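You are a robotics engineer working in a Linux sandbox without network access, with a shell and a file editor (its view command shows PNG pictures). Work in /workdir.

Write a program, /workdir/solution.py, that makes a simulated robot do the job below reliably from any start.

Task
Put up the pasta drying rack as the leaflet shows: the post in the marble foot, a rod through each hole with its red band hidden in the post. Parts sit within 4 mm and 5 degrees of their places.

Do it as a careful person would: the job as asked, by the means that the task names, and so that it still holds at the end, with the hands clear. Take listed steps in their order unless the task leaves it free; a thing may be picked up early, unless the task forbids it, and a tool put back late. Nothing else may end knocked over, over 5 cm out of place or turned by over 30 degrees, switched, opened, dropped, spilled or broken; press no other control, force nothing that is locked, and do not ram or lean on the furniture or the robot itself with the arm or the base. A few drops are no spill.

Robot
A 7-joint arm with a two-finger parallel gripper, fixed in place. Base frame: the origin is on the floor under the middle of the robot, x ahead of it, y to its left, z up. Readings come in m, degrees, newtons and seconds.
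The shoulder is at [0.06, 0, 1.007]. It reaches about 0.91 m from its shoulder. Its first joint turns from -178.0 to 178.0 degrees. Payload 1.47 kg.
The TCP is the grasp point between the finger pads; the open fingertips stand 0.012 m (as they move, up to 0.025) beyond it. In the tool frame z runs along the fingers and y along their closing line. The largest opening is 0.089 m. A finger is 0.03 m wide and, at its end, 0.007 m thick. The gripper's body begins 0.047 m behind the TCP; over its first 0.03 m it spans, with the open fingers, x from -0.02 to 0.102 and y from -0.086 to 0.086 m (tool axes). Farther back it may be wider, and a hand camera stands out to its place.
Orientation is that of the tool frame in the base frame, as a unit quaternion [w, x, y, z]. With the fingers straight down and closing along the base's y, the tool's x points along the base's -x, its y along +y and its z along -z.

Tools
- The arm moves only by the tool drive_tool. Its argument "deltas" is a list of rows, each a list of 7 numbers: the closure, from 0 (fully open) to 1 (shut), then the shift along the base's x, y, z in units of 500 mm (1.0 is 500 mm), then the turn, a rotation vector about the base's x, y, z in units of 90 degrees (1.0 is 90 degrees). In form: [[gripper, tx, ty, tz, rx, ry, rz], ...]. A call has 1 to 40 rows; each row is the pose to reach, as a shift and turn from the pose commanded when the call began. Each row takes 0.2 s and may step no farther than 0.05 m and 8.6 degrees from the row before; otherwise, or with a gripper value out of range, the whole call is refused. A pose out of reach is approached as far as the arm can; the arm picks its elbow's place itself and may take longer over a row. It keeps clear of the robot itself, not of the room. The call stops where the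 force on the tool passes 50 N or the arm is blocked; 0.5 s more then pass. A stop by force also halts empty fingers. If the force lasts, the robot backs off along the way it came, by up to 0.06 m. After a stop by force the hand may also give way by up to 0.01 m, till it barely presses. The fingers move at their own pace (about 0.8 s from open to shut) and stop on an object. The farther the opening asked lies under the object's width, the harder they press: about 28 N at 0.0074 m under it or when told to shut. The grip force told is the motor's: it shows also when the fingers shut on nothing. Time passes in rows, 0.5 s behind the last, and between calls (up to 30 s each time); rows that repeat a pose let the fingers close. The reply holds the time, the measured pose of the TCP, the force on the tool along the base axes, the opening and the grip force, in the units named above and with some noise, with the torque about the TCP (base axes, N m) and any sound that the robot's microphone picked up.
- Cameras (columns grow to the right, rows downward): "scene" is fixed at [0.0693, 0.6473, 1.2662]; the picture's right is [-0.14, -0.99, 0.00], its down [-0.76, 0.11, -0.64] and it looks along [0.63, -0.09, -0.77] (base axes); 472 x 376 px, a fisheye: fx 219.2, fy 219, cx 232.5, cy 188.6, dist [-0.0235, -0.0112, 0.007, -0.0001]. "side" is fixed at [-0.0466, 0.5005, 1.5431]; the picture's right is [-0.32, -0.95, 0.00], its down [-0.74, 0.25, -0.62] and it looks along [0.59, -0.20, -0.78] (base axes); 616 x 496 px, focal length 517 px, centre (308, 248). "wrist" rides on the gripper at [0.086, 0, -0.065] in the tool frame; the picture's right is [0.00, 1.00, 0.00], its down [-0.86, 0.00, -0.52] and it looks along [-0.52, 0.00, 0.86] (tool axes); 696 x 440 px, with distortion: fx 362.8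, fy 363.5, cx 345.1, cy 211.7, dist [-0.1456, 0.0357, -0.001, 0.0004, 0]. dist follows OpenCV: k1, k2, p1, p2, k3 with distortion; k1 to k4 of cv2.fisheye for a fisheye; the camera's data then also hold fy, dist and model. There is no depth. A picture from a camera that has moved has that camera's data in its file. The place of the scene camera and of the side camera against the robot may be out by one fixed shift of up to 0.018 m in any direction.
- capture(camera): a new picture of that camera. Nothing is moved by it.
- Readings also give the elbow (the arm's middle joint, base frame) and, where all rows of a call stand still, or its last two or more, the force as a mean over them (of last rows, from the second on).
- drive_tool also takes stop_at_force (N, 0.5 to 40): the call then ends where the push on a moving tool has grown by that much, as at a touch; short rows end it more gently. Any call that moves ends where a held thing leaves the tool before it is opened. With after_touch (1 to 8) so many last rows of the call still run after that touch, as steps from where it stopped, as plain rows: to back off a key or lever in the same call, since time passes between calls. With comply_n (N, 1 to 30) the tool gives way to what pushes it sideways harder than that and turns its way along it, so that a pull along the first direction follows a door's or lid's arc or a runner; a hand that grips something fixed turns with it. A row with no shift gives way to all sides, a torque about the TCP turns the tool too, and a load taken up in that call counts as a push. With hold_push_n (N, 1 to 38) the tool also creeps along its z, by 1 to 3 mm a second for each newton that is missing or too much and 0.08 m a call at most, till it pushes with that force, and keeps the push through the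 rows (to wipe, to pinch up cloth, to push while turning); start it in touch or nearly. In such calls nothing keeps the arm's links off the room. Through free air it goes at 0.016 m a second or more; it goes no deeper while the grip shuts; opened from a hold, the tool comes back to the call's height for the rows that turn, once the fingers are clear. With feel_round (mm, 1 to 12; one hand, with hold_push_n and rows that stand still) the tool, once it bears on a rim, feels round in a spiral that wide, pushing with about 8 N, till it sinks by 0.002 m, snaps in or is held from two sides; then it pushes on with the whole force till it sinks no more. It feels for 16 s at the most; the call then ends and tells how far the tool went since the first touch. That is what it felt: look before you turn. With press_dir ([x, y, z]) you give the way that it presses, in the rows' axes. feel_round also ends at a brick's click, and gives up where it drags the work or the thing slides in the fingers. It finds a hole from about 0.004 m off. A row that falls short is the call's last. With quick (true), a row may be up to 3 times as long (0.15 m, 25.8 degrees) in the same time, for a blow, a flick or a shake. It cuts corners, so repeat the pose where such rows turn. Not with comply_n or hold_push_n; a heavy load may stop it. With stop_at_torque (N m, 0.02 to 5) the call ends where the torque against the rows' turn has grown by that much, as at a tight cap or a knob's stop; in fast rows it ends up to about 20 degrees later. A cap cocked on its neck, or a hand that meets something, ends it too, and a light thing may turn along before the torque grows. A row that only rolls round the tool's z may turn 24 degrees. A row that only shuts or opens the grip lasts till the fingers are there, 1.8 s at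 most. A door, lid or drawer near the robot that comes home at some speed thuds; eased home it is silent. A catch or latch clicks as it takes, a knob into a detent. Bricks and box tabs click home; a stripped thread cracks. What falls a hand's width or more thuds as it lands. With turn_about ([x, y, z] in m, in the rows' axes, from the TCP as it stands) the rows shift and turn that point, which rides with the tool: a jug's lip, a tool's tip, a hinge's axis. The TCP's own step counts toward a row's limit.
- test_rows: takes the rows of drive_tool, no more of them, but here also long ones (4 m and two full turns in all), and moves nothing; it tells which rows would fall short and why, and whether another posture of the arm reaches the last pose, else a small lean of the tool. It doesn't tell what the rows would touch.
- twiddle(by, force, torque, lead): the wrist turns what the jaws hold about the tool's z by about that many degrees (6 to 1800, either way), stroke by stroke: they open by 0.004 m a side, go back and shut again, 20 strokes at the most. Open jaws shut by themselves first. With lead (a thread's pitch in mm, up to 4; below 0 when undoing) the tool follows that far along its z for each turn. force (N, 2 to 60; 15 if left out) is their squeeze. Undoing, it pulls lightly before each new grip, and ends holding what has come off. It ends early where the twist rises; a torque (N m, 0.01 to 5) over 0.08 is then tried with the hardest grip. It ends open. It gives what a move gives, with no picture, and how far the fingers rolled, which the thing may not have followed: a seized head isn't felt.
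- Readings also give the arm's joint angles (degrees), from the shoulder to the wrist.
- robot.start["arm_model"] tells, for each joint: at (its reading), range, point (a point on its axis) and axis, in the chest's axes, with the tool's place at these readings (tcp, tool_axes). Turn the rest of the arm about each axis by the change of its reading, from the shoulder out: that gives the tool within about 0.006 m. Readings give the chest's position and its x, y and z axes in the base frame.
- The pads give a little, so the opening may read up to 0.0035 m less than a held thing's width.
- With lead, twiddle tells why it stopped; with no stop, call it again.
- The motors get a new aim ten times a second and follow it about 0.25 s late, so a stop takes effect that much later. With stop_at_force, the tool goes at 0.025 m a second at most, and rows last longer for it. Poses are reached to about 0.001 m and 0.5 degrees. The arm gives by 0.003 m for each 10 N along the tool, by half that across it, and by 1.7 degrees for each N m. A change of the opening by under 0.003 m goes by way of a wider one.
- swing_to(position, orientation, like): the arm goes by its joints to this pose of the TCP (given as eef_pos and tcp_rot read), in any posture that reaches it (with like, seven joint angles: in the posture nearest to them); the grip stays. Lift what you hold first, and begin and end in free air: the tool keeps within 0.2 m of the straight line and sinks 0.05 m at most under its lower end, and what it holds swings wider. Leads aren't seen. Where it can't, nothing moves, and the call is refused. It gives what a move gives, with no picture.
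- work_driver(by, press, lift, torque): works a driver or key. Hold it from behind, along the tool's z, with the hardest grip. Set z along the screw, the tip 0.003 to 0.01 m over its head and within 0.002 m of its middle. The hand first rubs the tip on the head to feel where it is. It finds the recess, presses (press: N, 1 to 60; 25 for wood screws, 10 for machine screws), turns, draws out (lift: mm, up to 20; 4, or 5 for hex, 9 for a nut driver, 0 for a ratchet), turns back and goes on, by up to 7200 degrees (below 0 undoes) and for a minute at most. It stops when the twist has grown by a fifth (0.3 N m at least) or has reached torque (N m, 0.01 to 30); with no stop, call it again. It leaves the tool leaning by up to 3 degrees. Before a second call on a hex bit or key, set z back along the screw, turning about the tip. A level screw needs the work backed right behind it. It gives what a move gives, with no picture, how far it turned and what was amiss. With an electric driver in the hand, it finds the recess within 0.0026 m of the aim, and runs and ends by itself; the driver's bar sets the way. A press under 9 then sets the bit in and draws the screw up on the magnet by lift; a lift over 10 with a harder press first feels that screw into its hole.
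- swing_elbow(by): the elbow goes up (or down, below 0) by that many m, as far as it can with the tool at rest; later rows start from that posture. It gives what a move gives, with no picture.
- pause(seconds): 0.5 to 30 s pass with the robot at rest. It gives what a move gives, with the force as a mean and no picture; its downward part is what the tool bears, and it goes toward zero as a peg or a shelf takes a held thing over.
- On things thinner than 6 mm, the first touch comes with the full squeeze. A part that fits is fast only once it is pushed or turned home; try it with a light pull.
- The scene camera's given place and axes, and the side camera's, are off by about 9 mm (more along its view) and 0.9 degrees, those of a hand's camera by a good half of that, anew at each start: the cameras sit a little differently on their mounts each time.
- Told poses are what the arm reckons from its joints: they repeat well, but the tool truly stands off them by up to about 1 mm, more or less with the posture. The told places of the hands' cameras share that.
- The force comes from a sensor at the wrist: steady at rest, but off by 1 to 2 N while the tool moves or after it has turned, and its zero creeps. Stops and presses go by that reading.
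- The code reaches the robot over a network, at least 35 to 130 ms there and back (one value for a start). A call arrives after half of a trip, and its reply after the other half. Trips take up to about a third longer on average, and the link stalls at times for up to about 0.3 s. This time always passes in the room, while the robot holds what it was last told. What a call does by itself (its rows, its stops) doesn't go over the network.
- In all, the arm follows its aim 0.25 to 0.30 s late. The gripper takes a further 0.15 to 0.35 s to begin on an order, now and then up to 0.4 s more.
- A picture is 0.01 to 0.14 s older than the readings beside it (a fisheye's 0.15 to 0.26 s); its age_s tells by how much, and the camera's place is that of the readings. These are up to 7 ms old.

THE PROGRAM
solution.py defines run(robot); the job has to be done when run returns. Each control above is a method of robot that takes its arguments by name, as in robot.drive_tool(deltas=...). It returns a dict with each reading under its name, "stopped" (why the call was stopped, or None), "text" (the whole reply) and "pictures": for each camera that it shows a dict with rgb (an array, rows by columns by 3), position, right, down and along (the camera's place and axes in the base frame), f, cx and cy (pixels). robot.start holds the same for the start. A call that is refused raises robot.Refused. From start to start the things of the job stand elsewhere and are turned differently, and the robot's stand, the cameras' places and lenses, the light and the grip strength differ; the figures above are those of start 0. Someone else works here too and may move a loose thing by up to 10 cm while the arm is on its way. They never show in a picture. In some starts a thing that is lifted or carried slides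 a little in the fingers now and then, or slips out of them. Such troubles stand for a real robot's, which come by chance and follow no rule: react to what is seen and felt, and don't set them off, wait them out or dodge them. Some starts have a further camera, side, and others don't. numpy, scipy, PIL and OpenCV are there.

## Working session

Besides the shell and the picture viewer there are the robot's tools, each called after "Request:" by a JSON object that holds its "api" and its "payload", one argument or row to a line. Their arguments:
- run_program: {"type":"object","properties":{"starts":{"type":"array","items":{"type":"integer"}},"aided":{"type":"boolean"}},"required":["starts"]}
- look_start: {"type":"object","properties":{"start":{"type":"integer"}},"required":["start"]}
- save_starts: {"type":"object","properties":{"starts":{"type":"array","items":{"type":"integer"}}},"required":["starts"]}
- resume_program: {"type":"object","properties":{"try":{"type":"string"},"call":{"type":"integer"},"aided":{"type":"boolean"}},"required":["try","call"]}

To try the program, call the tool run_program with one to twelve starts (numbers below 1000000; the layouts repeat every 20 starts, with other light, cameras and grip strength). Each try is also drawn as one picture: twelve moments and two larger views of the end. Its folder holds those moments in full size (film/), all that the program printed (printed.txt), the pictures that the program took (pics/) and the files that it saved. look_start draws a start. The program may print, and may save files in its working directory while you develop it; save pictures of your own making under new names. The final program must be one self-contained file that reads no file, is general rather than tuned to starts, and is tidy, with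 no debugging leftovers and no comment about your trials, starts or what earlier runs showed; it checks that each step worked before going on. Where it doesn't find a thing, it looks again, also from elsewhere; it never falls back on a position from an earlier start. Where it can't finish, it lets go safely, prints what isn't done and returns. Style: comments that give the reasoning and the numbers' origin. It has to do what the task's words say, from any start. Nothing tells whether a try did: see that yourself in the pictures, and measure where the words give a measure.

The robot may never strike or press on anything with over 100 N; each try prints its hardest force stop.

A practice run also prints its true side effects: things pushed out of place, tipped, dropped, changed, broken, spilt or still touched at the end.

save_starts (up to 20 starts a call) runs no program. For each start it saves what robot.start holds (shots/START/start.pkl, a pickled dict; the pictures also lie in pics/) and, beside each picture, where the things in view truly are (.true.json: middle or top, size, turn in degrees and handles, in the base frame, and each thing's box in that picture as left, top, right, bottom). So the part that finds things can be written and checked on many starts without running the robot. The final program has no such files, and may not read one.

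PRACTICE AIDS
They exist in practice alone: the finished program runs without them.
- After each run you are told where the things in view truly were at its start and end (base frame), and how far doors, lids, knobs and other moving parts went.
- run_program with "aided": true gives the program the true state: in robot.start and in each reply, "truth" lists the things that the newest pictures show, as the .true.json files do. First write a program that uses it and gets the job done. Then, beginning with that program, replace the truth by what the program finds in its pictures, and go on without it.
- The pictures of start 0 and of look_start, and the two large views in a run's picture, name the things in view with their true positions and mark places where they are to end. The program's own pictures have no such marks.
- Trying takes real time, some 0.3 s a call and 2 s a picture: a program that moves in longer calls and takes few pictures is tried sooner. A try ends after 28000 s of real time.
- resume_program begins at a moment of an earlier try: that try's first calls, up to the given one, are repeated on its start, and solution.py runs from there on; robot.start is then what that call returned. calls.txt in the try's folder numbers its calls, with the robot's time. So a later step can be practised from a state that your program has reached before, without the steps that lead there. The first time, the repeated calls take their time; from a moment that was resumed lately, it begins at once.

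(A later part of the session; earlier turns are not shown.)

```bash
cd /workdir; cat dev/p2_edges.py; cat dev/build.sh; cat dev/faults.py; cat dev/hooks.py
```

```text
# ---------------------------------------------------------------- pictures
# An edge is sought in the channel that falls across it, going outward.
RED, GREEN, WOOD = range(3)


def tip_depth(gap):
    """How far the fingertips stand beyond the TCP: an arc from shut to open."""
    return 0.0245 - 0.013 * (gap / FULL_GAP) ** 2


def finger_blocks(gap):
    """Corners (tool frame) of three blocks round one finger: tip, shank and knuckle."""
    y, z = gap / 2, tip_depth(gap)
    return [np.array([(x, y + dy, z - dz) for x in (-0.015, 0.015) for dy in ys for dz in zs])
            for ys, zs in (((0, 0.008), (0, 0.045)), ((0, 0.013), (0.013, 0.045)),
                           ((0.002, 0.021), (0.036, 0.055)))]


def sample(image, pixels):
    """Values of an image at a 2-D array of pixels; 0 outside it."""
    return cv2.remap(np.float32(image), np.float32(pixels), None, cv2.INTER_LINEAR)


class View:
    """A picture of the hand's camera, taken with the arm at rest."""

    def __init__(self, picture, stance, gap, mount):
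        self.stance, self.gap, self.mount = stance, gap, mount
        # What calibrating leaves unexplained, such as the rounding of the readings.
        self.jitter = Unknown(np.r_[[0.00025] * 3, np.radians([0.06] * 3)])
        self.focal = np.array([picture["f"], picture.get("fy", picture["f"])])
        self.centre = np.array([picture["cx"], picture["cy"]])
        self.dist = np.r_[picture.get("dist", []), np.zeros(5)][:5]
        self.rgb = cv2.GaussianBlur(np.float32(picture["rgb"]), (0, 0), 0.7)
        # Logarithms make edges alike in any light; the 4 quiets the grain in the dark.
        red, green, blue = np.moveaxis(np.log(self.rgb + 4), -1, 0)
        self.channels = np.dstack([red, green, 2 * (red - blue)])

    @property
    def camera(self):
        return self.stance.tool * self.mount.pose.nudged(self.jitter.off)

    def pixels(self, q):
        """Pixels of points in the camera's frame; far outside for those not ahead."""
        k1, k2, p1, p2, k3 = self.dist
        depth = np.maximum(q[..., 2], 0.4 * np.hypot(q[..., 0], q[..., 1]) + 1e-6)
        x, y = q[..., 0] / depth, q[..., 1] / depth
        r2 = x * x + y * y
        k = 1 + r2 * (k1 + r2 * (k2 + r2 * k3))
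        bent = np.stack([x * k + 2 * p1 * x * y + p2 * (r2 + 2 * x * x),
                         y * k + 2 * p2 * x * y + p1 * (r2 + 2 * y * y)], -1)
        return bent * self.focal + self.centre

    def project(self, points):
        return self.pixels(self.camera.inv()(points))

    def clear(self):
        """Mask of the pixels that the fingers don't cover."""
        mask = np.ones(self.rgb.shape[:2], np.float32)
        for side in (-1, 1):
            for block in finger_blocks(self.gap):
                corners = self.project(self.stance.tool(block * [1, side, 1]))
                cv2.fillConvexPoly(mask, cv2.convexHull(np.int32(corners)), 0)
        return mask


# ---------------------------------------------------------------- outlines
# An outline is a table of the edge points that show from an eye, in the part's own
# frame. Columns: the point, the edge's direction, the outward direction, the channel.
def edge_rows(points, along, outward, channel):
    rows = np.empty((len(points), 10))
    rows[:, :3], rows[:, 3:6], rows[:, 6:9], rows[:, 9] = points, along, outward, channel
    return rows


def spokes(degrees):
    a = np.radians(degrees)
    return np.column_stack([np.cos(a), np.sin(a), 0 * a])


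def flanks(eye, radius, heights):
    """The two lines along which the eye grazes a wooden cylinder round z."""
    half = np.degrees(np.arccos(min(1, radius / np.hypot(*eye[:2]))))
    return np.vstack([edge_rows(radius * n + np.outer(heights, Z), Z, n, WOOD)
                      for n in spokes(azimuth_of(eye) + np.array([-half, half]))])


def ring(eye, radius, height, outward, channel):
    """The middle of the half circle round z that faces the eye."""
    n = spokes(azimuth_of(eye) + np.linspace(-40, 40, 7))
    return edge_rows(radius * n + height * Z, np.cross(Z, n), outward * Z, channel)


def end_outline(eye, radius, height):
    """Which rim bounds a bevelled end depends on how steeply the eye looks along it."""
    out = np.sign(height)
    steep = (eye[2] - height) * out / np.hypot(*eye[:2])
    if abs(steep) < 1:
        radius -= BEVEL
    else:
        height -= out * BEVEL
    return ring(-np.sign(steep) * eye, radius, height, out, WOOD)


def rod_outline(eye):
    bare = np.linspace(BAND_HALF + 0.005, ROD_HALF - 0.006, 12)
    return np.vstack([flanks(eye, ROD_R, np.r_[-bare, bare]),
                      *(ring(eye, ROD_R, s * BAND_HALF, -s, GREEN) for s in (-1, 1)),
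                      *(end_outline(eye, ROD_R, s * ROD_HALF) for s in (-1, 1))])


def rim_outline(eye, near=None):
    """The foot's far rim, which stands sharply against the table. near adds the other
    half, at that height on the foot's side."""
    n = spokes(np.arange(0, 360, 6))
    rows = edge_rows(FOOT_R * n - BEVEL * Z, np.cross(Z, n), n, GREEN)
    far = n @ eye < FOOT_R - 0.005
    if near is None:
        return rows[far]
    rows[~far, 2] = near
    return rows


def foot_outline(eye):
    rows = [rim_outline(eye)]
    for out, along, a, b in ((X, Y, *MOUTH), (Y, X, *MOUTH[::-1])):
        line = np.outer(np.linspace(-0.8, 0.8, int(b / 0.001)) * b, along)
        rows += [edge_rows(s * a * out + line, along, -s * out, GREEN) for s in (-1, 1)]
    return np.vstack(rows)


def hole_outline(eye, k):
    """Rim of hole k on the side that faces the eye, where it isn't seen too flat."""
    axis = level(HOLE_TURN[k])
    axis = axis * np.sign(axis @ eye)
    spoke = spokes(np.arange(0, 360, 20))[:, :2] * HOLE_MOUTH
    across = spoke @ [np.cross(Z, axis), Z]
    points = across + HOLE_Z[k] * Z + np.outer(np.sqrt(POST_R ** 2 - spoke[:, 0] ** 2), axis)
    normal = unit(points * [1, 1, 0])
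    along = unit(np.cross(normal, across))
    rows = edge_rows(points, along, np.cross(normal, along), WOOD)
    return rows[np.sum(normal * unit(eye - points), 1) > 0.4]


def tenon_outline(eye):
    """Edges of the tenon's lower half between a face that shows and one that doesn't."""
    sides = [(X, TENON[0]), (Y, TENON[1]), (-X, TENON[0]), (-Y, TENON[1])]
    rows = [np.zeros((0, 10))]
    for (n, a), (m, b) in zip(sides, sides[1:] + sides[:1]):
        if (eye @ n > a) != (eye @ m > b):
            line = np.outer(np.linspace(-0.9, -0.55, 4) * TENON_LEN, Z)
            rows.append(edge_rows(a * n + b * m + line, Z, n + m, WOOD))
        if (eye @ n > a) != (eye[2] < -TENON_LEN):
            line = np.outer(np.linspace(-0.85, 0.85, int(b / 0.0015)) * b, m)
            rows.append(edge_rows(a * n - TENON_LEN * Z + line, m, n - Z, WOOD))
    return np.vstack(rows)


# The fifth hole shows from one side only, so the other seven serve as marks.
MARK_HOLES = [0, 1, 2, 3, 5, 6, 7]


def shaft_outline(eye):
    """The post without its tenon, as it stands in the foot."""
    rows = flanks(eye, POST_R, np.linspace(0.006, POST_LEN - 0.006, 50))
    for z, angle in zip(HOLE_Z, HOLE_TURN):     # a hole notches the flank
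        aside = rows[:, :3] @ level(angle + 90)
        rows = rows[np.hypot(aside, rows[:, 2] - z) > 0.009]
    return np.vstack([rows, end_outline(eye, POST_R, POST_LEN),
                      *(hole_outline(eye, k) for k in MARK_HOLES)])


def post_outline(eye):
    return np.vstack([shaft_outline(eye), tenon_outline(eye)])


# ---------------------------------------------------------------- fitting
# A shape: its outline, and the cylinder round z (from, to, radius) that it fills.
Shape = namedtuple("Shape", "outline low high radius")
ROD = Shape(rod_outline, -ROD_HALF, ROD_HALF, ROD_R)
POST = Shape(post_outline, -TENON_LEN, POST_LEN, POST_R)
FOOT = Shape(foot_outline, TABLE_Z - FOOT_TOP, 0, FOOT_R)
SHAFT = POST._replace(outline=shaft_outline, low=0)
RIM = FOOT._replace(outline=rim_outline)


class Unknown:
    """Numbers to be fitted: off from what was expected, by about slack at most."""

    def __init__(self, slack):
        self.slack, self.off = np.array(slack), np.zeros(len(slack))

    def correct(self, step):
        self.off = self.off + step


class Part(Unknown):
    """A part and where it is believed to be."""

    def __init__(self, shape, pose, slack=(0.01,) * 6):
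        self.shape = shape
        self.expect(pose, slack)

    def expect(self, pose, slack):
        """slack: how far the pose may be off, along (mm) and about (degrees) its axes."""
        super().__init__(np.r_[np.array(slack[:3]) / 1000, np.radians(slack[3:])])
        self.pose = self.prior = pose
        self.seen = self.agree = 0
        return self

    def correct(self, step):
        super().correct(step)
        self.pose = self.prior.nudged(self.off)

    @property
    def share(self):
        """Of the outline in view, the share that has an edge where the pose puts it.
        A handful of points proves nothing, so they count as 20 at least."""
        return self.agree / max(self.seen, 20)

    def distance(self, points):
        """How far points are outside the part."""
        x, y, z = np.moveaxis(self.pose.inv()(points), -1, 0)
        aside = np.hypot(x, y) - self.shape.radius
        beyond = np.maximum(self.shape.low - z, z - self.shape.high)
        return np.where(np.minimum(aside, beyond) > 0, np.hypot(aside, beyond),
                        np.maximum(aside, beyond))

    def hides(self, eye, points):
        """Which points this rod or post covers, or nearly so, as seen from the eye."""
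        eye, points = self.pose.inv()(eye), self.pose.inv()(points)
        sight = points - eye
        share = -(sight[:, :2] @ eye[:2]) / np.sum(sight[:, :2] ** 2, 1)
        nearest = eye + np.clip(share, 0, 1)[:, None] * sight
        return to_segment(nearest, self.shape.low * Z,
                          self.shape.high * Z) < self.shape.radius + 0.002


def match_edges(view, clear, part, reach, others):
    """Seek each outline point's edge within reach pixels. Gives the number of points
    in view, the distances to the edges found, and those distances' derivatives by the
    part's pose and by the camera's."""
    to_camera = view.camera.inv() * part.pose
    rows = part.shape.outline(to_camera.inv().p)
    q = to_camera(rows[:, :3])
    at = view.pixels(q)
    slope = np.stack([view.pixels(q + 1e-5 * e) - at for e in np.eye(3)], -1) / 1e-5
    along, outward = (np.einsum("nij,nj->ni", slope, rows[:, c:c + 3] @ to_camera.R.T)
                      for c in (3, 6))
    normal = unit(along)[:, ::-1] * [1, -1]
    normal *= np.sign(np.sum(normal * outward, 1))[:, None]
    steps = np.arange(-reach - 2.5, reach + 2.6, 0.5)
    line = at[:, None] + steps[:, None] * normal[:, None]
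    free = ndimage.minimum_filter1d(sample(clear, line), 7, axis=1) > 0.99
    in_view = free[:, len(steps) // 2].copy()
    for other in others:
        if other is not part:
            in_view &= ~other.hides(view.camera.p, part.pose(rows[:, :3]))
    index = np.arange(len(rows))
    falls = -np.gradient(sample(view.channels, line), 0.5, axis=1)
    # Wood is yellower than marble and walls, and brighter than all else.
    falls[..., WOOD] = np.maximum(falls[..., WOOD], falls[..., RED])
    fall = falls[index, :, np.int32(rows[:, 9])] * free
    # The nearer of two like edges wins. The channel picks the edge; the change of
    # plain colour, which is linear in how much of a pixel is covered, places it.
    score = fall * np.exp(-0.5 * (steps / reach) ** 2) * (np.abs(steps) <= reach)
    peak = np.clip(score.argmax(1), 4, len(steps) - 5)
    change = np.linalg.norm(np.gradient(sample(view.rgb, line), axis=1), axis=2)
    window = peak[:, None] + np.arange(-4, 5)
    weight = change[index[:, None], window]
    weight = np.maximum(weight - 0.5 * weight.max(1, keepdims=True), 0) + 1e-9
    distance = np.sum(weight * steps[window], 1) / weight.sum(1)
    found = in_view & (fall[index, peak] > 0.05)    # 5 % a pixel stands out of the grain
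    by_q = np.einsum("ni,nij->nj", normal, slope)
    by_point = by_q @ to_camera.R
    by_part = np.hstack([by_point, np.cross(rows[:, :3], by_point)])
    by_camera = -np.hstack([by_q, np.cross(q, by_q)])
    return in_view.sum(), distance[found], by_part[found], by_camera[found]


def fit(views, parts, reach, others=(), calibrate=False):
    """Move the parts till their outlines lie on the pictures' edges: Gauss-Newton with a
    shrinking search. others may hide them. To calibrate, the camera's mount and the
    joints' zeros are fitted too."""
    unknowns = list(parts)
    if calibrate:
        unknowns += [views[0].mount, views[0].stance.zeros, *(view.jitter for view in views)]
    stiffness = np.concatenate([u.slack ** -2.0 for u in unknowns])
    columns = dict(zip(unknowns, np.split(np.arange(len(stiffness)),
                                          np.cumsum([len(u.slack) for u in unknowns]))))
    clear = [view.clear() for view in views]
    for span in np.round(2 * np.r_[reach, np.geomspace(reach, 2, 6), 2, 2]) / 2:
        normal = np.diag(stiffness)
        pull = -stiffness * np.concatenate([u.off for u in unknowns])
        for part in parts:
            part.seen = part.agree = 0
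            for view, mask in zip(views, clear):
                seen, miss, by_part, by_camera = match_edges(view, mask, part, span, others)
                terms = {part: by_part}
                if calibrate:
                    terms[view.mount] = terms[view.jitter] = by_camera
                    terms[view.stance.zeros] = by_camera @ view.stance.twists(view.camera).T
                at = np.concatenate([columns[u] for u in terms])
                slopes = np.hstack(list(terms.values()))
                weighted = slopes.T / (1 + (miss / (0.5 * span)) ** 2) ** 2
                normal[np.ix_(at, at)] += weighted @ slopes
                pull[at] += weighted @ miss
                part.seen += seen
                part.agree += np.sum(np.abs(miss) < 1.2)
        steps = np.linalg.solve(normal, pull)
        for u in unknowns:
            u.correct(steps[columns[u]])
    trace_fit(views, parts)  #DEV


def nearness(views, clear, part, others):
    """A rough mark for a guess: points with an edge near count for it, others against."""
    matches = [match_edges(view, mask, part, 8, others) for view, mask in zip(views, clear)]
    return sum(np.sum(1 / (1 + (miss / 4) ** 2)) - 0.4 * seen for seen, miss, _, _ in matches)


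def refit(views, part, guesses, slack, others=()):
    """Fit a part from its believed pose and from the likeliest guesses; keep the best.
    A fit that stays near the believed pose has a head start, so that one stray edge
    doesn't carry it off, and what a view can't tell stays as it was."""
    others = [other for other in others if other is not part]
    clear = [view.clear() for view in views]
    rivals = sorted((Part(part.shape, pose, slack) for pose in guesses),
                    key=lambda rival: -nearness(views, clear, rival, others))[:6]
    rivals.insert(0, Part(part.shape, part.pose, slack))
    fit(views, rivals, 10, others)
    fit(views, [part.expect(part.pose, slack)], 4, others)
    best = max(part, *rivals,
               key=lambda p: 2 * p.agree - p.seen + 5 * (p is part) + 4 * (p is rivals[0]))
    part.pose, part.seen, part.agree = best.pose, best.seen, best.agree
    trace_fit(views, [part])  #DEV


cd /workdir
if [ "$1" = final ]; then cat dev/p[0-9]_*.py | grep -v '#DEV$' > solution.py; else cat dev/p[0-9]_*.py $1 dev/hooks.py > solution.py; fi
python3 -c "import ast;ast.parse(open('solution.py').read())"


# ---- practice only: my own fault injection (opens the fingers in a carry, or takes a rod askew)
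_F = {"done": set(), "rng": None, "drop": False}
_pick, _best = Job.pick_up, Arm.best_route
def _pick_up(self, part, hold):
    arm = self.arm
    k = len(self.placed)
    if _F["rng"] is None: _F["rng"] = np.random.default_rng(int(abs(arm.mount.pose.p.sum()) * 1e6) + 1)
    rng = _F["rng"]
    _F["drop"] = False
    if part.shape is not ROD and "post" not in _F["done"]:
        _F["done"].add("post")
        _pick(self, part, hold)
        _F["drop"] = "drop" if rng.random() < 0.8 else False
        return
    if part.shape is not ROD or k in _F["done"]:
        return _pick(self, part, hold)
    _F["done"].add(k)
    u = rng.random()
    nominal = hold.inv() * part.pose
    if u < 0.6 and longer_end(nominal)[0] > 0 and abs(part.pose.p[2] - REST_Z) < 0.004:
        phi = rng.uniform(35, 68)
        h2 = (hold * about_pads(phi)).shifted(0.002 * Z)
        way = [h2.shifted(HOVER), h2, h2.shifted(0.16 * Z), hold.shifted(0.2 * Z)]
        if Room(self.rack, self.room.leaflet).for_hand(way, ROD_GAP) > 0.015 and arm.travel({"fault": (0, way)}):
            print("FAULT pivot", k, round(phi))
            self.way_out, self.origin = [way[0]], part.pose
            arm.slide(h2, limit=6, step=0.005)
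            self.take(part)
            arm.move(*way[2:], step=0.008)
            arm.held, self.way_out = nominal, []
            return
    _pick(self, part, hold)
    _F["drop"] = "loose" if u < 0.45 else "drop" if u > 0.75 else False
Job.pick_up = _pick_up
def _best_route(self, goal):
    way = _best(self, goal)
    if way and _F["drop"] and self.load:
        kind, _F["drop"] = _F["drop"], False
        qs = np.array([self.joints, *way])
        s = np.r_[0, np.cumsum(np.abs(np.diff(qs, axis=0)).max(1))]
        f = min(1, _F["rng"].uniform(0.1, 1.2))
        with suppress(self.robot.Refused):
            for q in qs[1:][s[1:] < f * s[-1]]: self.swing(q)
            self.swing(np.array([np.interp(f * s[-1], s, c) for c in qs.T]))
        print("FAULT", kind, round(f, 2), self.load.pose.p.round(3))
        gap = 0.06 if self.load.shape is POST else 0.022 if kind == "drop" else _F["rng"].uniform(0.0112, 0.0124)
        out = self.robot.drive_tool(deltas=[[1 - gap / 0.0895, 0, 0, 0, 0, 0, 0]] * 2)
        trace("loosened", gap, out["finger_gap"], out["grip_force"])
        self.read(self.robot.drive_tool(deltas=[[1, 0, 0, 0, 0, 0, 0]] * 2))
        return [q for q in qs[1:][s[1:] > f * s[-1]]] or [goal]
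    return way
Arm.best_route = _best_route
_run0 = run
def run(robot):
    _F.update(done=set(), rng=None, drop=False)
    _run0(robot)


# ---- development tracing
import pickle as _pk, time as _tm
_FITS, _ROB = [], [None]
_MODEL = {'arm_model': {'at': [75.27, -21.92, 0.34, 132.83, 0.11, 68.97, -104.55], 'range': [[-175.0, 175.0], [-116.0, 118.0], [-175.0, 175.0], [-3.0, 181.0], [-175.0, 175.0], [-95.0, 178.0], [-175.0, 175.0]], 'point': [[0.06, 0.0, 0.0], [0.06, 0.0, 0.0], [0.0322, -0.1058, 0.2718], [0.0443, -0.0586, 0.2914], [0.1309, 0.278, 0.2415], [0.1309, 0.278, 0.2415], [0.15, 0.3518, 0.1447]], 'axis': [[0.0, 0.0, 1.0], [-0.9671, 0.2542, 0.0], [-0.0949, -0.361, 0.9277], [-0.9685, 0.249, -0.0022], [0.2333, 0.9045, -0.357], [-0.9683, 0.2496, -0.0004], [0.0009, 0.0019, -1.0]], 'slides': [False, False, False, False, False, False, False], 'tcp': [0.1501, 0.3521, -0.0051], 'tool_axes': [[-1.0, -0.0016, -0.0009], [-0.0016, 1.0, 0.0019], [0.0009, 0.0019, -1.0]]}, 'chest position': [0.0, -0.0, 1.0069], 'chest axes': [[1.0, 0.0, 0.0], [0.0, 1.0, 0.0], [0.0, 0.0, 1.0]]}
def _fmt(x):
    if isinstance(x, Pose):
        return "<" + " ".join("%.1f" % v for v in x.p * 1000) + " | " + " ".join("%.2f" % v for v in turn_between(np.eye(3), x.R)) + ">"
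    if isinstance(x, (np.ndarray, list, tuple)): return "[" + " ".join(_fmt(v) for v in x) + "]"
    if isinstance(x, (float, np.floating)): return "%.4g" % round(float(x), 4)
    return str(x)
_print = print
def _log(*a):
    with open("trace.txt", "a") as f: _print(*a, file=f)
def print(*a): _print("#%d" % _ROB[0].n, *a); _log("#%d" % _ROB[0].n, "!!", *a)
def trace(*a): _log("#%d" % _ROB[0].n, *map(_fmt, a))
_vi = View.__init__
def _init(s, picture, *a):
    _vi(s, picture, *a); s.num = _ROB[0].pics; s.meta = {k: v for k, v in picture.items() if k != "rgb"}
View.__init__ = _init
def trace_fit(views, parts):
    pp = lambda p: (p.p, p.R)
    v = views[-1]
    _FITS.append(dict(call=_ROB[0].n, views=[(v.num, v.meta, (pp(v.stance.told), v.stance.points, v.stance.axes, v.jitter.off), v.gap) for v in views], mount=pp(v.mount.pose), mount0=pp(v.mount.prior), zeros=v.stance.zeros.off,
                      parts=[(getattr(p.shape.outline,'__name__','rim_outline'), pp(p.pose), pp(p.prior), p.slack, p.seen, p.share) for p in parts]))
class _Wrap:
    def __init__(s, r):
        s.r, s.start, s.Refused, s.n, s.pics = r, dict(r.start), r.Refused, 0, 0
        if "wrist" not in (s.start.get("pictures") or {}) or "joint angles" not in s.start or "arm_model" not in s.start:
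            _log("resumed", list(s.start))
            s.start.update(r.pause(seconds=0.5)); s.start["pictures"] = r.capture(camera="wrist")["pictures"]
            for k, v in _MODEL.items(): s.start.setdefault(k, v)
        s.joints = s.start["joint angles"]
    def __getattr__(s, name):
        def call(**kw):
            s.n += 1
            try: out = getattr(s.r, name)(**kw)
            except s.Refused as e:
                _log("#%d" % s.n, "REFUSED", name, str(e)[:40], np.int32(s.joints), np.int32(kw.get("like", []))); raise
            s.joints = out.get("joint angles", s.joints)
            if name == "capture" and kw["camera"] == "wrist": s.pics += 1
            if out.get("stopped"): _log("#%d" % s.n, "stopped:", out["stopped"].replace("the force on the tool changed by as much as was asked", "limit").split("; the commanded")[0][:150], out.get("wrist_force"))
            for k in out:
                if "sound" in k or "hear" in k: _log("#%d" % s.n, "SOUND", k, out[k])
            s.last = out
            if name != "capture": open("texts.txt", "a").write("#%d %s %s\n%s\n" % (s.n, name, {k: v for k, v in kw.items() if k != "deltas"}, out.get("text")))
            return out
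        return call
_run = run
def run(robot):
    _ROB[0] = _Wrap(robot); del _FITS[:]; t = _tm.time(); c = _tm.process_time()
    try: _run(_ROB[0])
    finally:
        _pk.dump(_FITS, open("fits.pkl", "wb"))
        print("real %.0f cpu %.0f pics %d" % (_tm.time() - t, _tm.process_time() - c, _ROB[0].pics))
```

```bash
cd /workdir/runs/019_start21; awk -F'[# ]' '$2>=200 && $2<=560' trace.txt | grep -v 'sits\|costs\|travel \[-*[0-9.]* [0-9]*\]\| post <\|route\|REFUSED' | cut -c1-190 | head -150
```

```text
#201 held <0.0 -0.0 0.0 | -0.01 -0.02 0.00> 62 0.9677 0.0116
#204 held <-0.0 0.0 0.0 | -0.02 0.04 0.00> 63 0.8571 0.0116
#204 on line [-0.378 0.5953 160.2]
#207 pushed 1 <0.9 -0.1 0.1 | 0.07 -2.79 -0.14> [-0.6 0.2 0.1]
#210 held <0.2 -0.3 0.2 | 0.10 0.28 -0.00> 17 0.65 0.0116
#210 on line [-0.7338 0.3178 -0.2677]
#215 travel [-0.05 20 0 -1] 0.79 [32 27 0 100 4 71 8] 1
#218 rod <0.5 1.2 -0.0 | 0.02 -0.03 0.00> 0.7586 67 1
#223 held <0.6 -0.1 -0.7 | 0.02 -0.17 -0.00> 63 0.9841 0.0116
#226 !! FAULT loose 0.97 [0.267 0.041 0.985]
#227 loosened 0.0113 0.0116 0
#228 !! Setback: the part has left the fingers.
#246 confirm [597.8 -205.9 747.3] [-0.0119 0.9999 0.0013] 3 208 0.9471
#260 confirm [245.2 40.09 746.6] [-0.7078 0.7064 0.0022] 3 207 1
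#260 survey <465.7 11.5 772.0 | 0.00 0.00 0.08> <641.2 69.4 740.0 | 0.00 0.00 -6.36> 6 [0.4652 0.0117 0.889]
#260 travel [-0.05 20 0 1] 3.25 [-10 -21 0 161 13 57 25] 2
#264 rod <0.2 -0.2 -0.5 | -0.02 -0.10 -0.00> 0.7468 67 1
#269 held <0.4 -0.6 -0.8 | -0.12 -0.11 -0.00> 65 0.9692 0.0116
#269 travel [0 0.4] 0.64 [44 -67 5 158 -15 88 -89] 3
#275 held <-0.0 -0.2 -0.0 | 0.11 -0.04 -0.00> 64 1 0.0116
#278 held <-0.0 0.0 0.0 | -0.00 0.00 -0.00> 64 1 0.0116
#278 on line [1.375 0.596 160.4]
#281 pushed 2 <0.9 -0.1 -0.1 | 0.19 -3.02 0.26> [-0.4 -0.1 -0.4]
#284 held <0.0 -0.1 0.1 | 0.02 0.29 0.00> 19 0.7 0.0116
#284 on line [0.0928 -0.2624 -0.2352]
#290 travel [180 [-0.105 20] 0] 0.31 [-22 21 10 82 6 92 31] 1
#294 pushed 2 <-0.0 0.5 0.2 | 0.03 -0.45 -0.22> [-0.2 -0.4 0]
#300 travel [0.03 20 0 1] 1.94 [-66 9 37 138 19 18 126] 1
#303 rod <0.5 -1.5 0.3 | -0.04 0.22 -0.00> 0.7584 49 1
#308 held <0.7 -0.6 -0.9 | 0.16 -0.18 -0.00> 42 1 0.0116
#311 !! FAULT drop 0.79 [ 0.635 -0.038  0.98 ]
#312 SOUND heard thud
#312 loosened 0.022 0.0216 0.1
#313 !! Setback: the part has left the fingers.
#334 confirm [557.9 -50.33 746.9] [-0.0305 0.9995 0.004] 3 188 0.867
#334 survey <465.7 11.5 772.0 | 0.00 0.00 0.08> <641.2 69.4 740.0 | 0.00 0.00 -6.36> 5 [0.465 0.0115 0.8891]
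#334 travel [-0.11 8 0 1] 6.05 [-22 22 2 110 8 50 61] 2
#338 rod <0.2 0.1 -0.7 | 0.14 -0.10 0.00> 0.7471 76 0.8947
#339 stopped: stopped in row 13: limit [-0.3, -0.2, 0.9]
#339 !! Setback: the fingers didn't get down to the part.
#383 confirm [558.1 -50.49 747] [-0.0324 0.9995 0.0031] 3 185 0.8757
#383 survey <465.7 11.5 772.0 | 0.00 0.00 0.08> <641.2 69.4 740.0 | 0.00 0.00 -6.36> 5 [0.4653 0.0115 0.889]
#383 travel [-0.11 8 0 1] 9 [-22 23 1 110 8 50 61] 2
#387 rod <0.1 0.1 -0.5 | 0.04 -0.10 0.00> 0.7471 76 0.9079
#388 stopped: stopped in row 13: limit [-0.4, 0.1, 0.9]
#388 !! Setback: the fingers didn't get down to the part.
#430 confirm [558.2 -50.64 745.9] [-0.0333 0.9994 0.0006] 3 193 0.8083
#430 survey <465.7 11.5 772.0 | 0.00 0.00 0.08> <634.2 6.8 740.0 | 0.00 0.00 -6.36> 5 [0.4656 0.0113 0.889]
#430 travel [-0.11 8 0 1] 13.93 [-23 23 2 110 8 49 61] 2
#434 rod <0.7 -0.1 -0.3 | -0.01 0.06 -0.00> 0.7466 76 0.9079
#435 stopped: stopped in row 13: limit [-0.1, -0.5, 0.3]
#435 !! Setback: the fingers didn't get down to the part.
#452 confirm [597.7 -205.6 746] [-0.0121 0.9999 0.0024] 3 212 0.9575
#461 confirm [558 -50.02 746.9] [-0.032 0.9995 0.0042] 3 189 0.8519
#461 survey <465.7 11.5 772.0 | 0.00 0.00 0.08> <641.2 69.4 740.0 | 0.00 0.00 -6.36> 5 [0.4652 0.0107 0.889]
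#461 travel [-0.11 8 0 1] 15.36 [-22 22 1 110 9 50 61] 2
#465 rod <0.1 0.1 -1.1 | 0.03 -0.13 0.00> 0.747 76 0.8947
#466 stopped: stopped in row 12: limit [-0.2, 0.2, -0.1]
#466 !! Setback: the fingers didn't get down to the part.
#488 confirm [558 -50.4 746.8] [-0.0336 0.9994 0.0058] 3 200 0.775
#488 confirm [1027 -49.51 753.7] [0.9877 0.1238 -0.0954] 1 61 0.7049
#488 survey <465.7 11.5 772.0 | 0.00 0.00 0.08> <641.2 69.4 740.0 | 0.00 0.00 -6.36> 6 [0.4651 0.0114 0.889]
#488 travel [-0.11 8 0 1] 20.96 [-22 23 1 110 9 50 61] 2
#492 rod <0.4 0.0 -0.4 | 0.01 -0.16 -0.00> 0.7472 76 0.9079
#493 stopped: stopped in row 13: limit [-0.1, 0.0, 0.4]
#493 !! Setback: the fingers didn't get down to the part.
#511 confirm [597.5 -206.1 745.9] [-0.0126 0.9999 0.0019] 3 213 0.9671
#529 confirm [558.5 -49.94 747.2] [-0.0299 0.9995 0.0079] 3 192 0.7969
#529 survey <465.7 11.5 772.0 | 0.00 0.00 0.08> <641.2 69.4 740.0 | 0.00 0.00 -6.36> 5 [0.4653 0.012 0.8889]
#529 travel [-0.11 8 0 1] 21.89 [-23 23 2 110 8 50 61] 2
#533 rod <-0.2 -0.3 -1.3 | 0.24 -0.42 0.00> 0.7471 76 0.9079
#534 stopped: stopped in row 13: limit [-0.6, -0.2, 1.1]
#534 !! Setback: the fingers didn't get down to the part.
#552 confirm [597.5 -206 746.6] [-0.0108 0.9999 0.0009] 3 205 0.9707
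#558 confirm [999.9 -51.46 778.7] [-0.9718 0.2356 0.0127] 1 76 0.7632
#558 survey <465.7 11.5 772.0 | 0.00 0.00 0.08> <641.2 69.4 740.0 | 0.00 0.00 -6.36> 5 [0.4649 0.011 0.8894]
#558 travel [0.03 20 0 1] 2.65 [74 4 -34 144 -16 13 -145] 1
```

```bash
cd /workdir/runs/019_start21; ls; ls film | head -20; ls pics | wc -l
```

```text
calls.txt
film
film.png
fits.pkl
pics
printed.txt
solution.py
texts.txt
trace.txt
00_0s.png
01_53s.png
02_97s.png
03_163s.png
04_270s.png
05_386s.png
06_600s.png
07_793s.png
08_981s.png
09_1213s.png
10_1429s.png
11_1721s.png
424
```

```bash
cd /workdir; cat dev/multi.py; python3 dev/multi.py 2 1 019_start21:338 019_start21:334; awk -F'[# ]' '$2>=560' runs/019_start21/trace.txt | grep -v 'sits\|costs\|travel \[-*[0-9.]* [0-9]*\]\| post <\|route\|REFUSED\|survey' | cut -c1-150 | head -70
```

```text
# multi.py COLS SCALE run:call ...  (last fit at that call)
from fits import *
ims=[]
for a in sys.argv[3:]:
    run,c=a.split(':'); d,F=loadfits(run)
    V,P=getfit(d,[f for f in F if f['call']<=int(c)][-1])
    im=draw(V[-1],P,float(sys.argv[2])); cv2.putText(im,a,(3,15),0,0.5,(0,255,255)); ims.append(im)
mont(ims,int(sys.argv[1]),'/workdir/pics/m.png')
#561 rod <0.4 0.8 -1.2 | 0.04 0.11 -0.00> 0.7584 49 1
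#566 held <0.9 -0.2 -0.5 | -0.36 -0.21 -0.00> 42 1 0.012
#566 travel [0 0.4] 1.28 [19 -69 -11 162 -23 71 -139] 2
#571 held <-0.1 -0.0 -0.1 | 0.00 -0.01 -0.00> 42 1 0.012
#574 held <-0.0 0.1 0.1 | 0.14 0.07 -0.00> 42 0.9524 0.012
#574 on line [-0.7733 0.502 159.4]
#577 pushed 3 <4.8 0.2 -69.9 | 0.16 -3.00 -0.18> [-0.4 -0 -0.2]
#580 held <-0.2 0.1 0.3 | 0.14 0.06 -0.00> 21 0.8571 0.012
#580 on line [-0.7264 -0.2192 69.32]
#586 travel [0 [-0.08 20] 0] 1.26 [46 -60 -7 157 -26 75 -110] 1
#590 pushed 3 <1.2 0.1 0.3 | -0.14 -3.09 -0.10> [-0.4 -0.2 -0.3]
#596 travel [180 [-0.055 20] 0] 0.55 [-20 19 18 82 0 97 20] 1
#600 pushed 3 <0.5 -0.3 -0.1 | -0.10 -0.43 -0.13> [-0.2 0.1 -0.1]
#606 travel [0.03 20 0 -1] 2.07 [-24 22 -5 109 -10 65 -30] 2
#610 rod <0.3 0.9 1.2 | -0.03 -0.07 0.00> 0.7583 49 1
#610 travel fault 0.3 [60 -18 -102 145 12 13 -62] 1
#611 !! FAULT pivot 4 47
#614 travel [180 0.4] 1 [9 37 0 54 3 108 9] 2
#619 held <-14.3 -0.5 -0.1 | -0.69 22.61 0.13> 31 0.5484 0.0116
#620 travel [<416.1 247.9 740.0 | 16.84 -88.85 16.84> -0.03 0] 0.99 [48 0 -15 125 -9 31 18] 2
#643 confirm [444.2 259.4 758.5] [0.9315 0.3637 -0] 3 228 0.9605
#652 confirm [558.6 -50.24 746.8] [-0.0299 0.9995 0.0046] 3 188 0.8511
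#652 travel [[-0.08 10 0 1] [-0 -0.15 0.06]] 2.83 [-22 21 2 110 10 51 61] 2
#656 rod <0.4 -0.8 -1.0 | 0.32 -0.27 -0.00> 0.7472 76 0.8816
#657 stopped: stopped in row 15: limit [-0.9, -0.2, 1.4]
#657 !! Setback: the fingers didn't get down to the part.
#678 confirm [558.1 -50.19 746.5] [-0.0335 0.9994 0.0019] 3 189 0.836
#678 travel [[-0.04 30 0 1] [0.03 0 0.06]] 6.08 [-34 29 10 101 23 65 49] 2
#682 rod <0.5 -0.0 -1.7 | -0.07 -0.19 -0.00> 0.747 76 0.8947
#683 stopped: stopped in row 14: limit [-0.4, 0.4, 0.2]
#683 !! Setback: the fingers didn't get down to the part.
#711 confirm [557.9 -50.94 746.3] [-0.0323 0.9994 0.0079] 3 182 0.7363
#711 travel [[-0.08 10 0 1] [-0 -0.15 0.06]] 6.62 [-23 21 3 110 10 51 61] 1
#714 rod <0.7 0.2 0.2 | 0.17 -0.35 -0.00> 0.747 76 0.8947
#715 stopped: stopped in row 14: limit [0.1, -0.4, 0.6]
#715 !! Setback: the fingers didn't get down to the part.
#733 confirm [597.4 -205.6 746.7] [-0.0116 0.9999 -0.0009] 3 206 1
#742 confirm [558.2 -50.24 746.3] [-0.0314 0.9995 0.0022] 3 191 0.8429
#742 travel [[-0.04 30 0 1] [-0 -0.15 0.06]] 9.01 [-32 29 7 101 25 65 48] 2
#746 rod <0.5 -0.3 -1.4 | 0.17 -0.09 -0.00> 0.7469 76 0.9342
#747 stopped: stopped in row 14: limit [-0.8, 0.2, 1.7]
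#747 !! Setback: the fingers didn't get down to the part.
#768 confirm [558.8 -50.68 747] [-0.0275 0.9996 0.0086] 3 200 0.745
#768 confirm [1027 -50.41 753.6] [0.9873 0.1303 -0.0906] 1 62 0.7742
#768 travel [[-0.08 10 0 1] [-0 -0.15 0.06]] 9.58 [-23 21 3 110 10 51 61] 2
#772 rod <0.1 -0.6 -0.4 | 0.39 -0.37 -0.00> 0.7471 76 0.8947
#773 stopped: stopped in row 15: limit [-0.3, 0.1, 0.9]
#773 !! Setback: the fingers didn't get down to the part.
#794 confirm [558.4 -50.31 746.9] [-0.0324 0.9995 0.0044] 3 188 0.8404
#794 travel [[-0.08 10 0 1] [-0 -0.15 0.06]] 13.04 [-25 21 6 110 9 51 62] 1
#797 rod <0.4 -0.5 -0.9 | 0.17 -0.18 -0.00> 0.7472 76 0.9079
#798 stopped: stopped in row 15: limit [-0.5, 0.0, 1.0]
#798 !! Setback: the fingers didn't get down to the part.
#842 confirm [558.1 -50.47 746.4] [-0.0348 0.9994 0.0029] 3 195 0.8564
#842 travel [[-0.04 30 0 1] [0.03 0 0.06]] 14.38 [-31 29 6 101 25 66 48] 2
#846 rod <0.3 0.0 -1.3 | -0.09 -0.21 -0.00> 0.7468 76 0.9079
#847 stopped: stopped in row 14: limit [-0.7, 0.0, 1.2]
#847 !! Setback: the fingers didn't get down to the part.
#849 !! Not done: hole 5 has no rod; hole 6 has no rod; hole 7 has no rod; hole 8 has no rod.
#849 !! real 2763 cpu 401 pics 209
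```

View /workdir/pics/m.png

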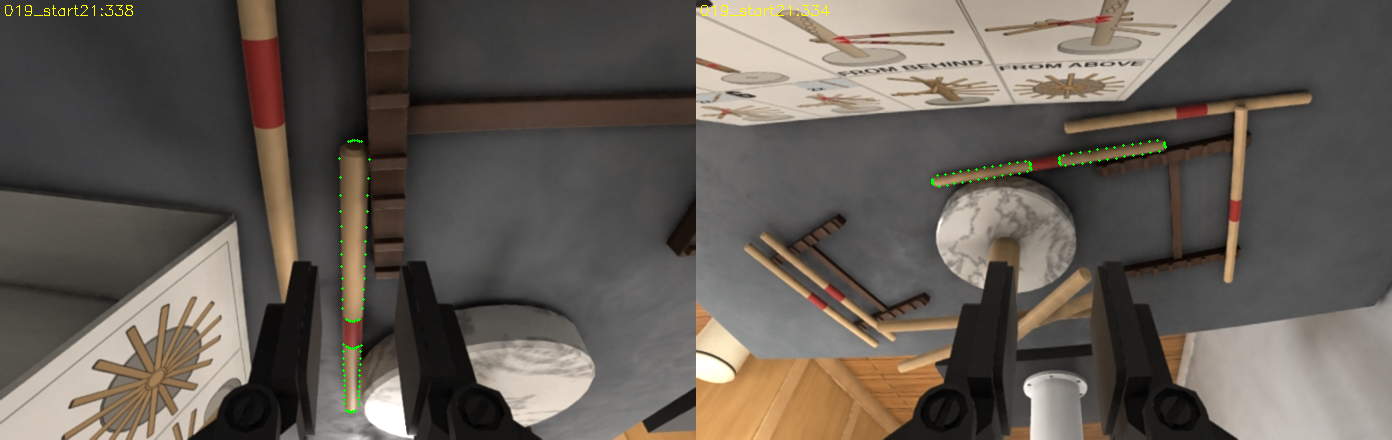

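```bash
cd /workdir; grep -n 'missed' runs/019_start30/trace.txt | head; grep -v 'sits\|costs\|travel \[-*[0-9.]* [0-9]*\]\| post <\|route\|REFUSED' runs/019_start30/trace.txt | cut -c1-170 | tail -62 | head -44
```

```text
236:#463 !! Setback: the fingers missed the part.
253:#491 !! Setback: the fingers missed the part.
278:#534 !! Setback: the fingers missed the part.
294:#559 !! Setback: the fingers missed the part.
319:#602 !! Setback: the fingers missed the part.
335:#627 !! Setback: the fingers missed the part.
360:#670 !! Setback: the fingers missed the part.
#402 pushed 3 <0.4 1.1 -0.0 | -0.01 -2.85 -0.16> [-0.5 0.1 -0.1]
#405 held <0.3 -0.1 -0.8 | 0.20 -0.14 -0.00> 16 0.5 0.0118
#405 on line [-0.0183 -0.2479 0.4684]
#407 pushed 3 <-6.9 0.4 -159.9 | -0.01 2.97 0.25> [-0.2 -0.1 -0.1]
#409 travel [180 0.4] 0.11 [51 -55 -10 155 -21 56 -150] 1
#412 held <0.1 -0.1 -0.0 | 0.02 0.05 0.00> 49 0.9388 0.0118
#415 held <0.0 0.0 0.2 | -0.02 0.08 -0.00> 49 0.6735 0.0118
#415 on line [-0.0289 0.1109 159.8]
#418 pushed 3 <0.9 0.5 0.2 | -0.03 -2.86 0.08> [-1.5 -0.1 -0.1]
#425 travel [-0.05 20 0 1] 1.48 [11 7 14 139 14 13 151] 1
#428 rod <0.7 -0.7 0.3 | 0.06 0.13 -0.00> 0.7587 69 1
#433 held <0.3 -0.2 -1.0 | -0.07 -0.11 0.00> 49 0.9388 0.0118
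#434 !! FAULT loose 0.46 [0.551 0.238 0.997]
#435 SOUND heard thud
#435 loosened 0.012 0.0118 0
#436 !! Setback: the part has left the fingers.
#457 confirm [546 228.4 758.4] [0.734 0.6792 -0] 3 217 0.9954
#457 survey <463.5 406.6 771.9 | -0.00 0.00 45.30> <641.1 497.4 740.0 | 0.00 0.00 39.22> 4 [0.4633 0.4069 0.8895]
#457 travel [[0.08 -10 50 -1] [-0.1299 -0.075 0.06]] 4.6 [59 11 -8 140 -71 52 61] 2
#461 rod <0.2 -1.4 0.2 | -0.24 -0.19 0.00> 0.7586 38 1
#463 !! Setback: the fingers missed the part.
#485 confirm [550.4 227.2 758.7] [0.7261 0.6876 -0.001] 3 224 0.9955
#485 survey <463.5 406.6 771.9 | -0.00 0.00 45.30> <643.2 490.1 740.0 | 0.00 0.00 39.22> 4 [0.4633 0.407 0.8897]
#485 travel [[0.08 -10 50 -1] [-0.1299 -0.075 0.06]] 5.48 [55 11 -5 140 -73 52 61] 2
#489 rod <0.0 -0.9 1.0 | -0.19 -0.04 0.00> 0.7588 38 1
#491 !! Setback: the fingers missed the part.
#510 confirm [556.1 226.6 758.9] [0.7069 0.7073 0.0007] 3 213 0.9765
#516 confirm [582.2 223.3 759] [0.7142 0.6999 0.0032] 3 220 1
#522 confirm [612.5 192 758.6] [0.7191 0.6949 -0.0001] 3 216 1
#528 confirm [643.8 159.7 759] [0.7202 0.6937 0.0026] 3 213 1
#528 survey <463.5 406.6 771.9 | -0.00 0.00 45.30> <647.9 493.9 740.0 | 0.00 0.00 39.22> 4 [0.4635 0.4071 0.8895]
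#528 travel [[-0.08 10 -50 1] [-0.1299 -0.075 0.06]] 5.31 [44 10 3 140 -76 52 -118] 2
#532 rod <0.0 -1.2 -0.6 | -0.09 0.01 -0.00> 0.759 76 1
#534 !! Setback: the fingers missed the part.
#553 confirm [561.7 225.2 758.7] [0.7013 0.7128 0.0005] 3 212 0.9953
#553 survey <463.5 406.6 771.9 | -0.00 0.00 45.30> <641.1 497.4 740.0 | 0.00 0.00 39.22> 4 [0.4634 0.4073 0.8894]
#553 travel [[-0.08 10 -50 1] [-0.1299 -0.075 0.06]] 7.63 [39 10 7 140 -78 52 -118] 2
#557 rod <0.3 -1.3 -0.9 | -0.00 0.04 -0.00> 0.759 76 1
#559 !! Setback: the fingers missed the part.
#578 confirm [566.1 223.9 758.6] [0.6918 0.7221 0.001] 3 218 1
#584 confirm [591.9 221.8 759] [0.6989 0.7152 0.0012] 3 220 1
#590 confirm [623.4 190.5 758.8] [0.7045 0.7097 0.0015] 3 217 0.9677
#596 confirm [655.6 158.8 758.3] [0.7043 0.7099 0.0016] 3 213 1
#596 survey <463.5 406.6 771.9 | -0.00 0.00 45.30> <642.6 489.1 740.0 | 0.00 0.00 41.22> 4 [0.4637 0.407 0.8894]
```

```bash
cd /workdir; python3 dev/multi.py 2 1 019_start30:457 019_start30:461; grep -A14 '^#46[23] ' runs/019_start30/texts.txt | cut -c1-200 | grep -v 'chest\|elbow\|joint'
```

```text
#462 drive_tool {'stop_at_force': 6}
time_s: 899.4
eef_pos: [0.4719, 0.1851, 0.7738]
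tcp_rot: [0.365, 0.827, 0.362, 0.227]
wrist_force: [0.8, 0.2, 1.8]
moment: [-0.02, -0.08, 0.0]
finger_gap: 0.0243
grip_force: 0.0
#463 drive_tool {}
time_s: 900.8
eef_pos: [0.4717, 0.1849, 0.7728]
tcp_rot: [0.365, 0.828, 0.363, 0.223]
wrist_force: [-0.2, -0.1, -0.2]
mean force: [-0.09, 0.09, 0.53]
moment: [-0.03, 0.02, -0.02]
finger_gap: 0.0
grip_force: 21.1
#464 pause {'seconds': 0.5}
```

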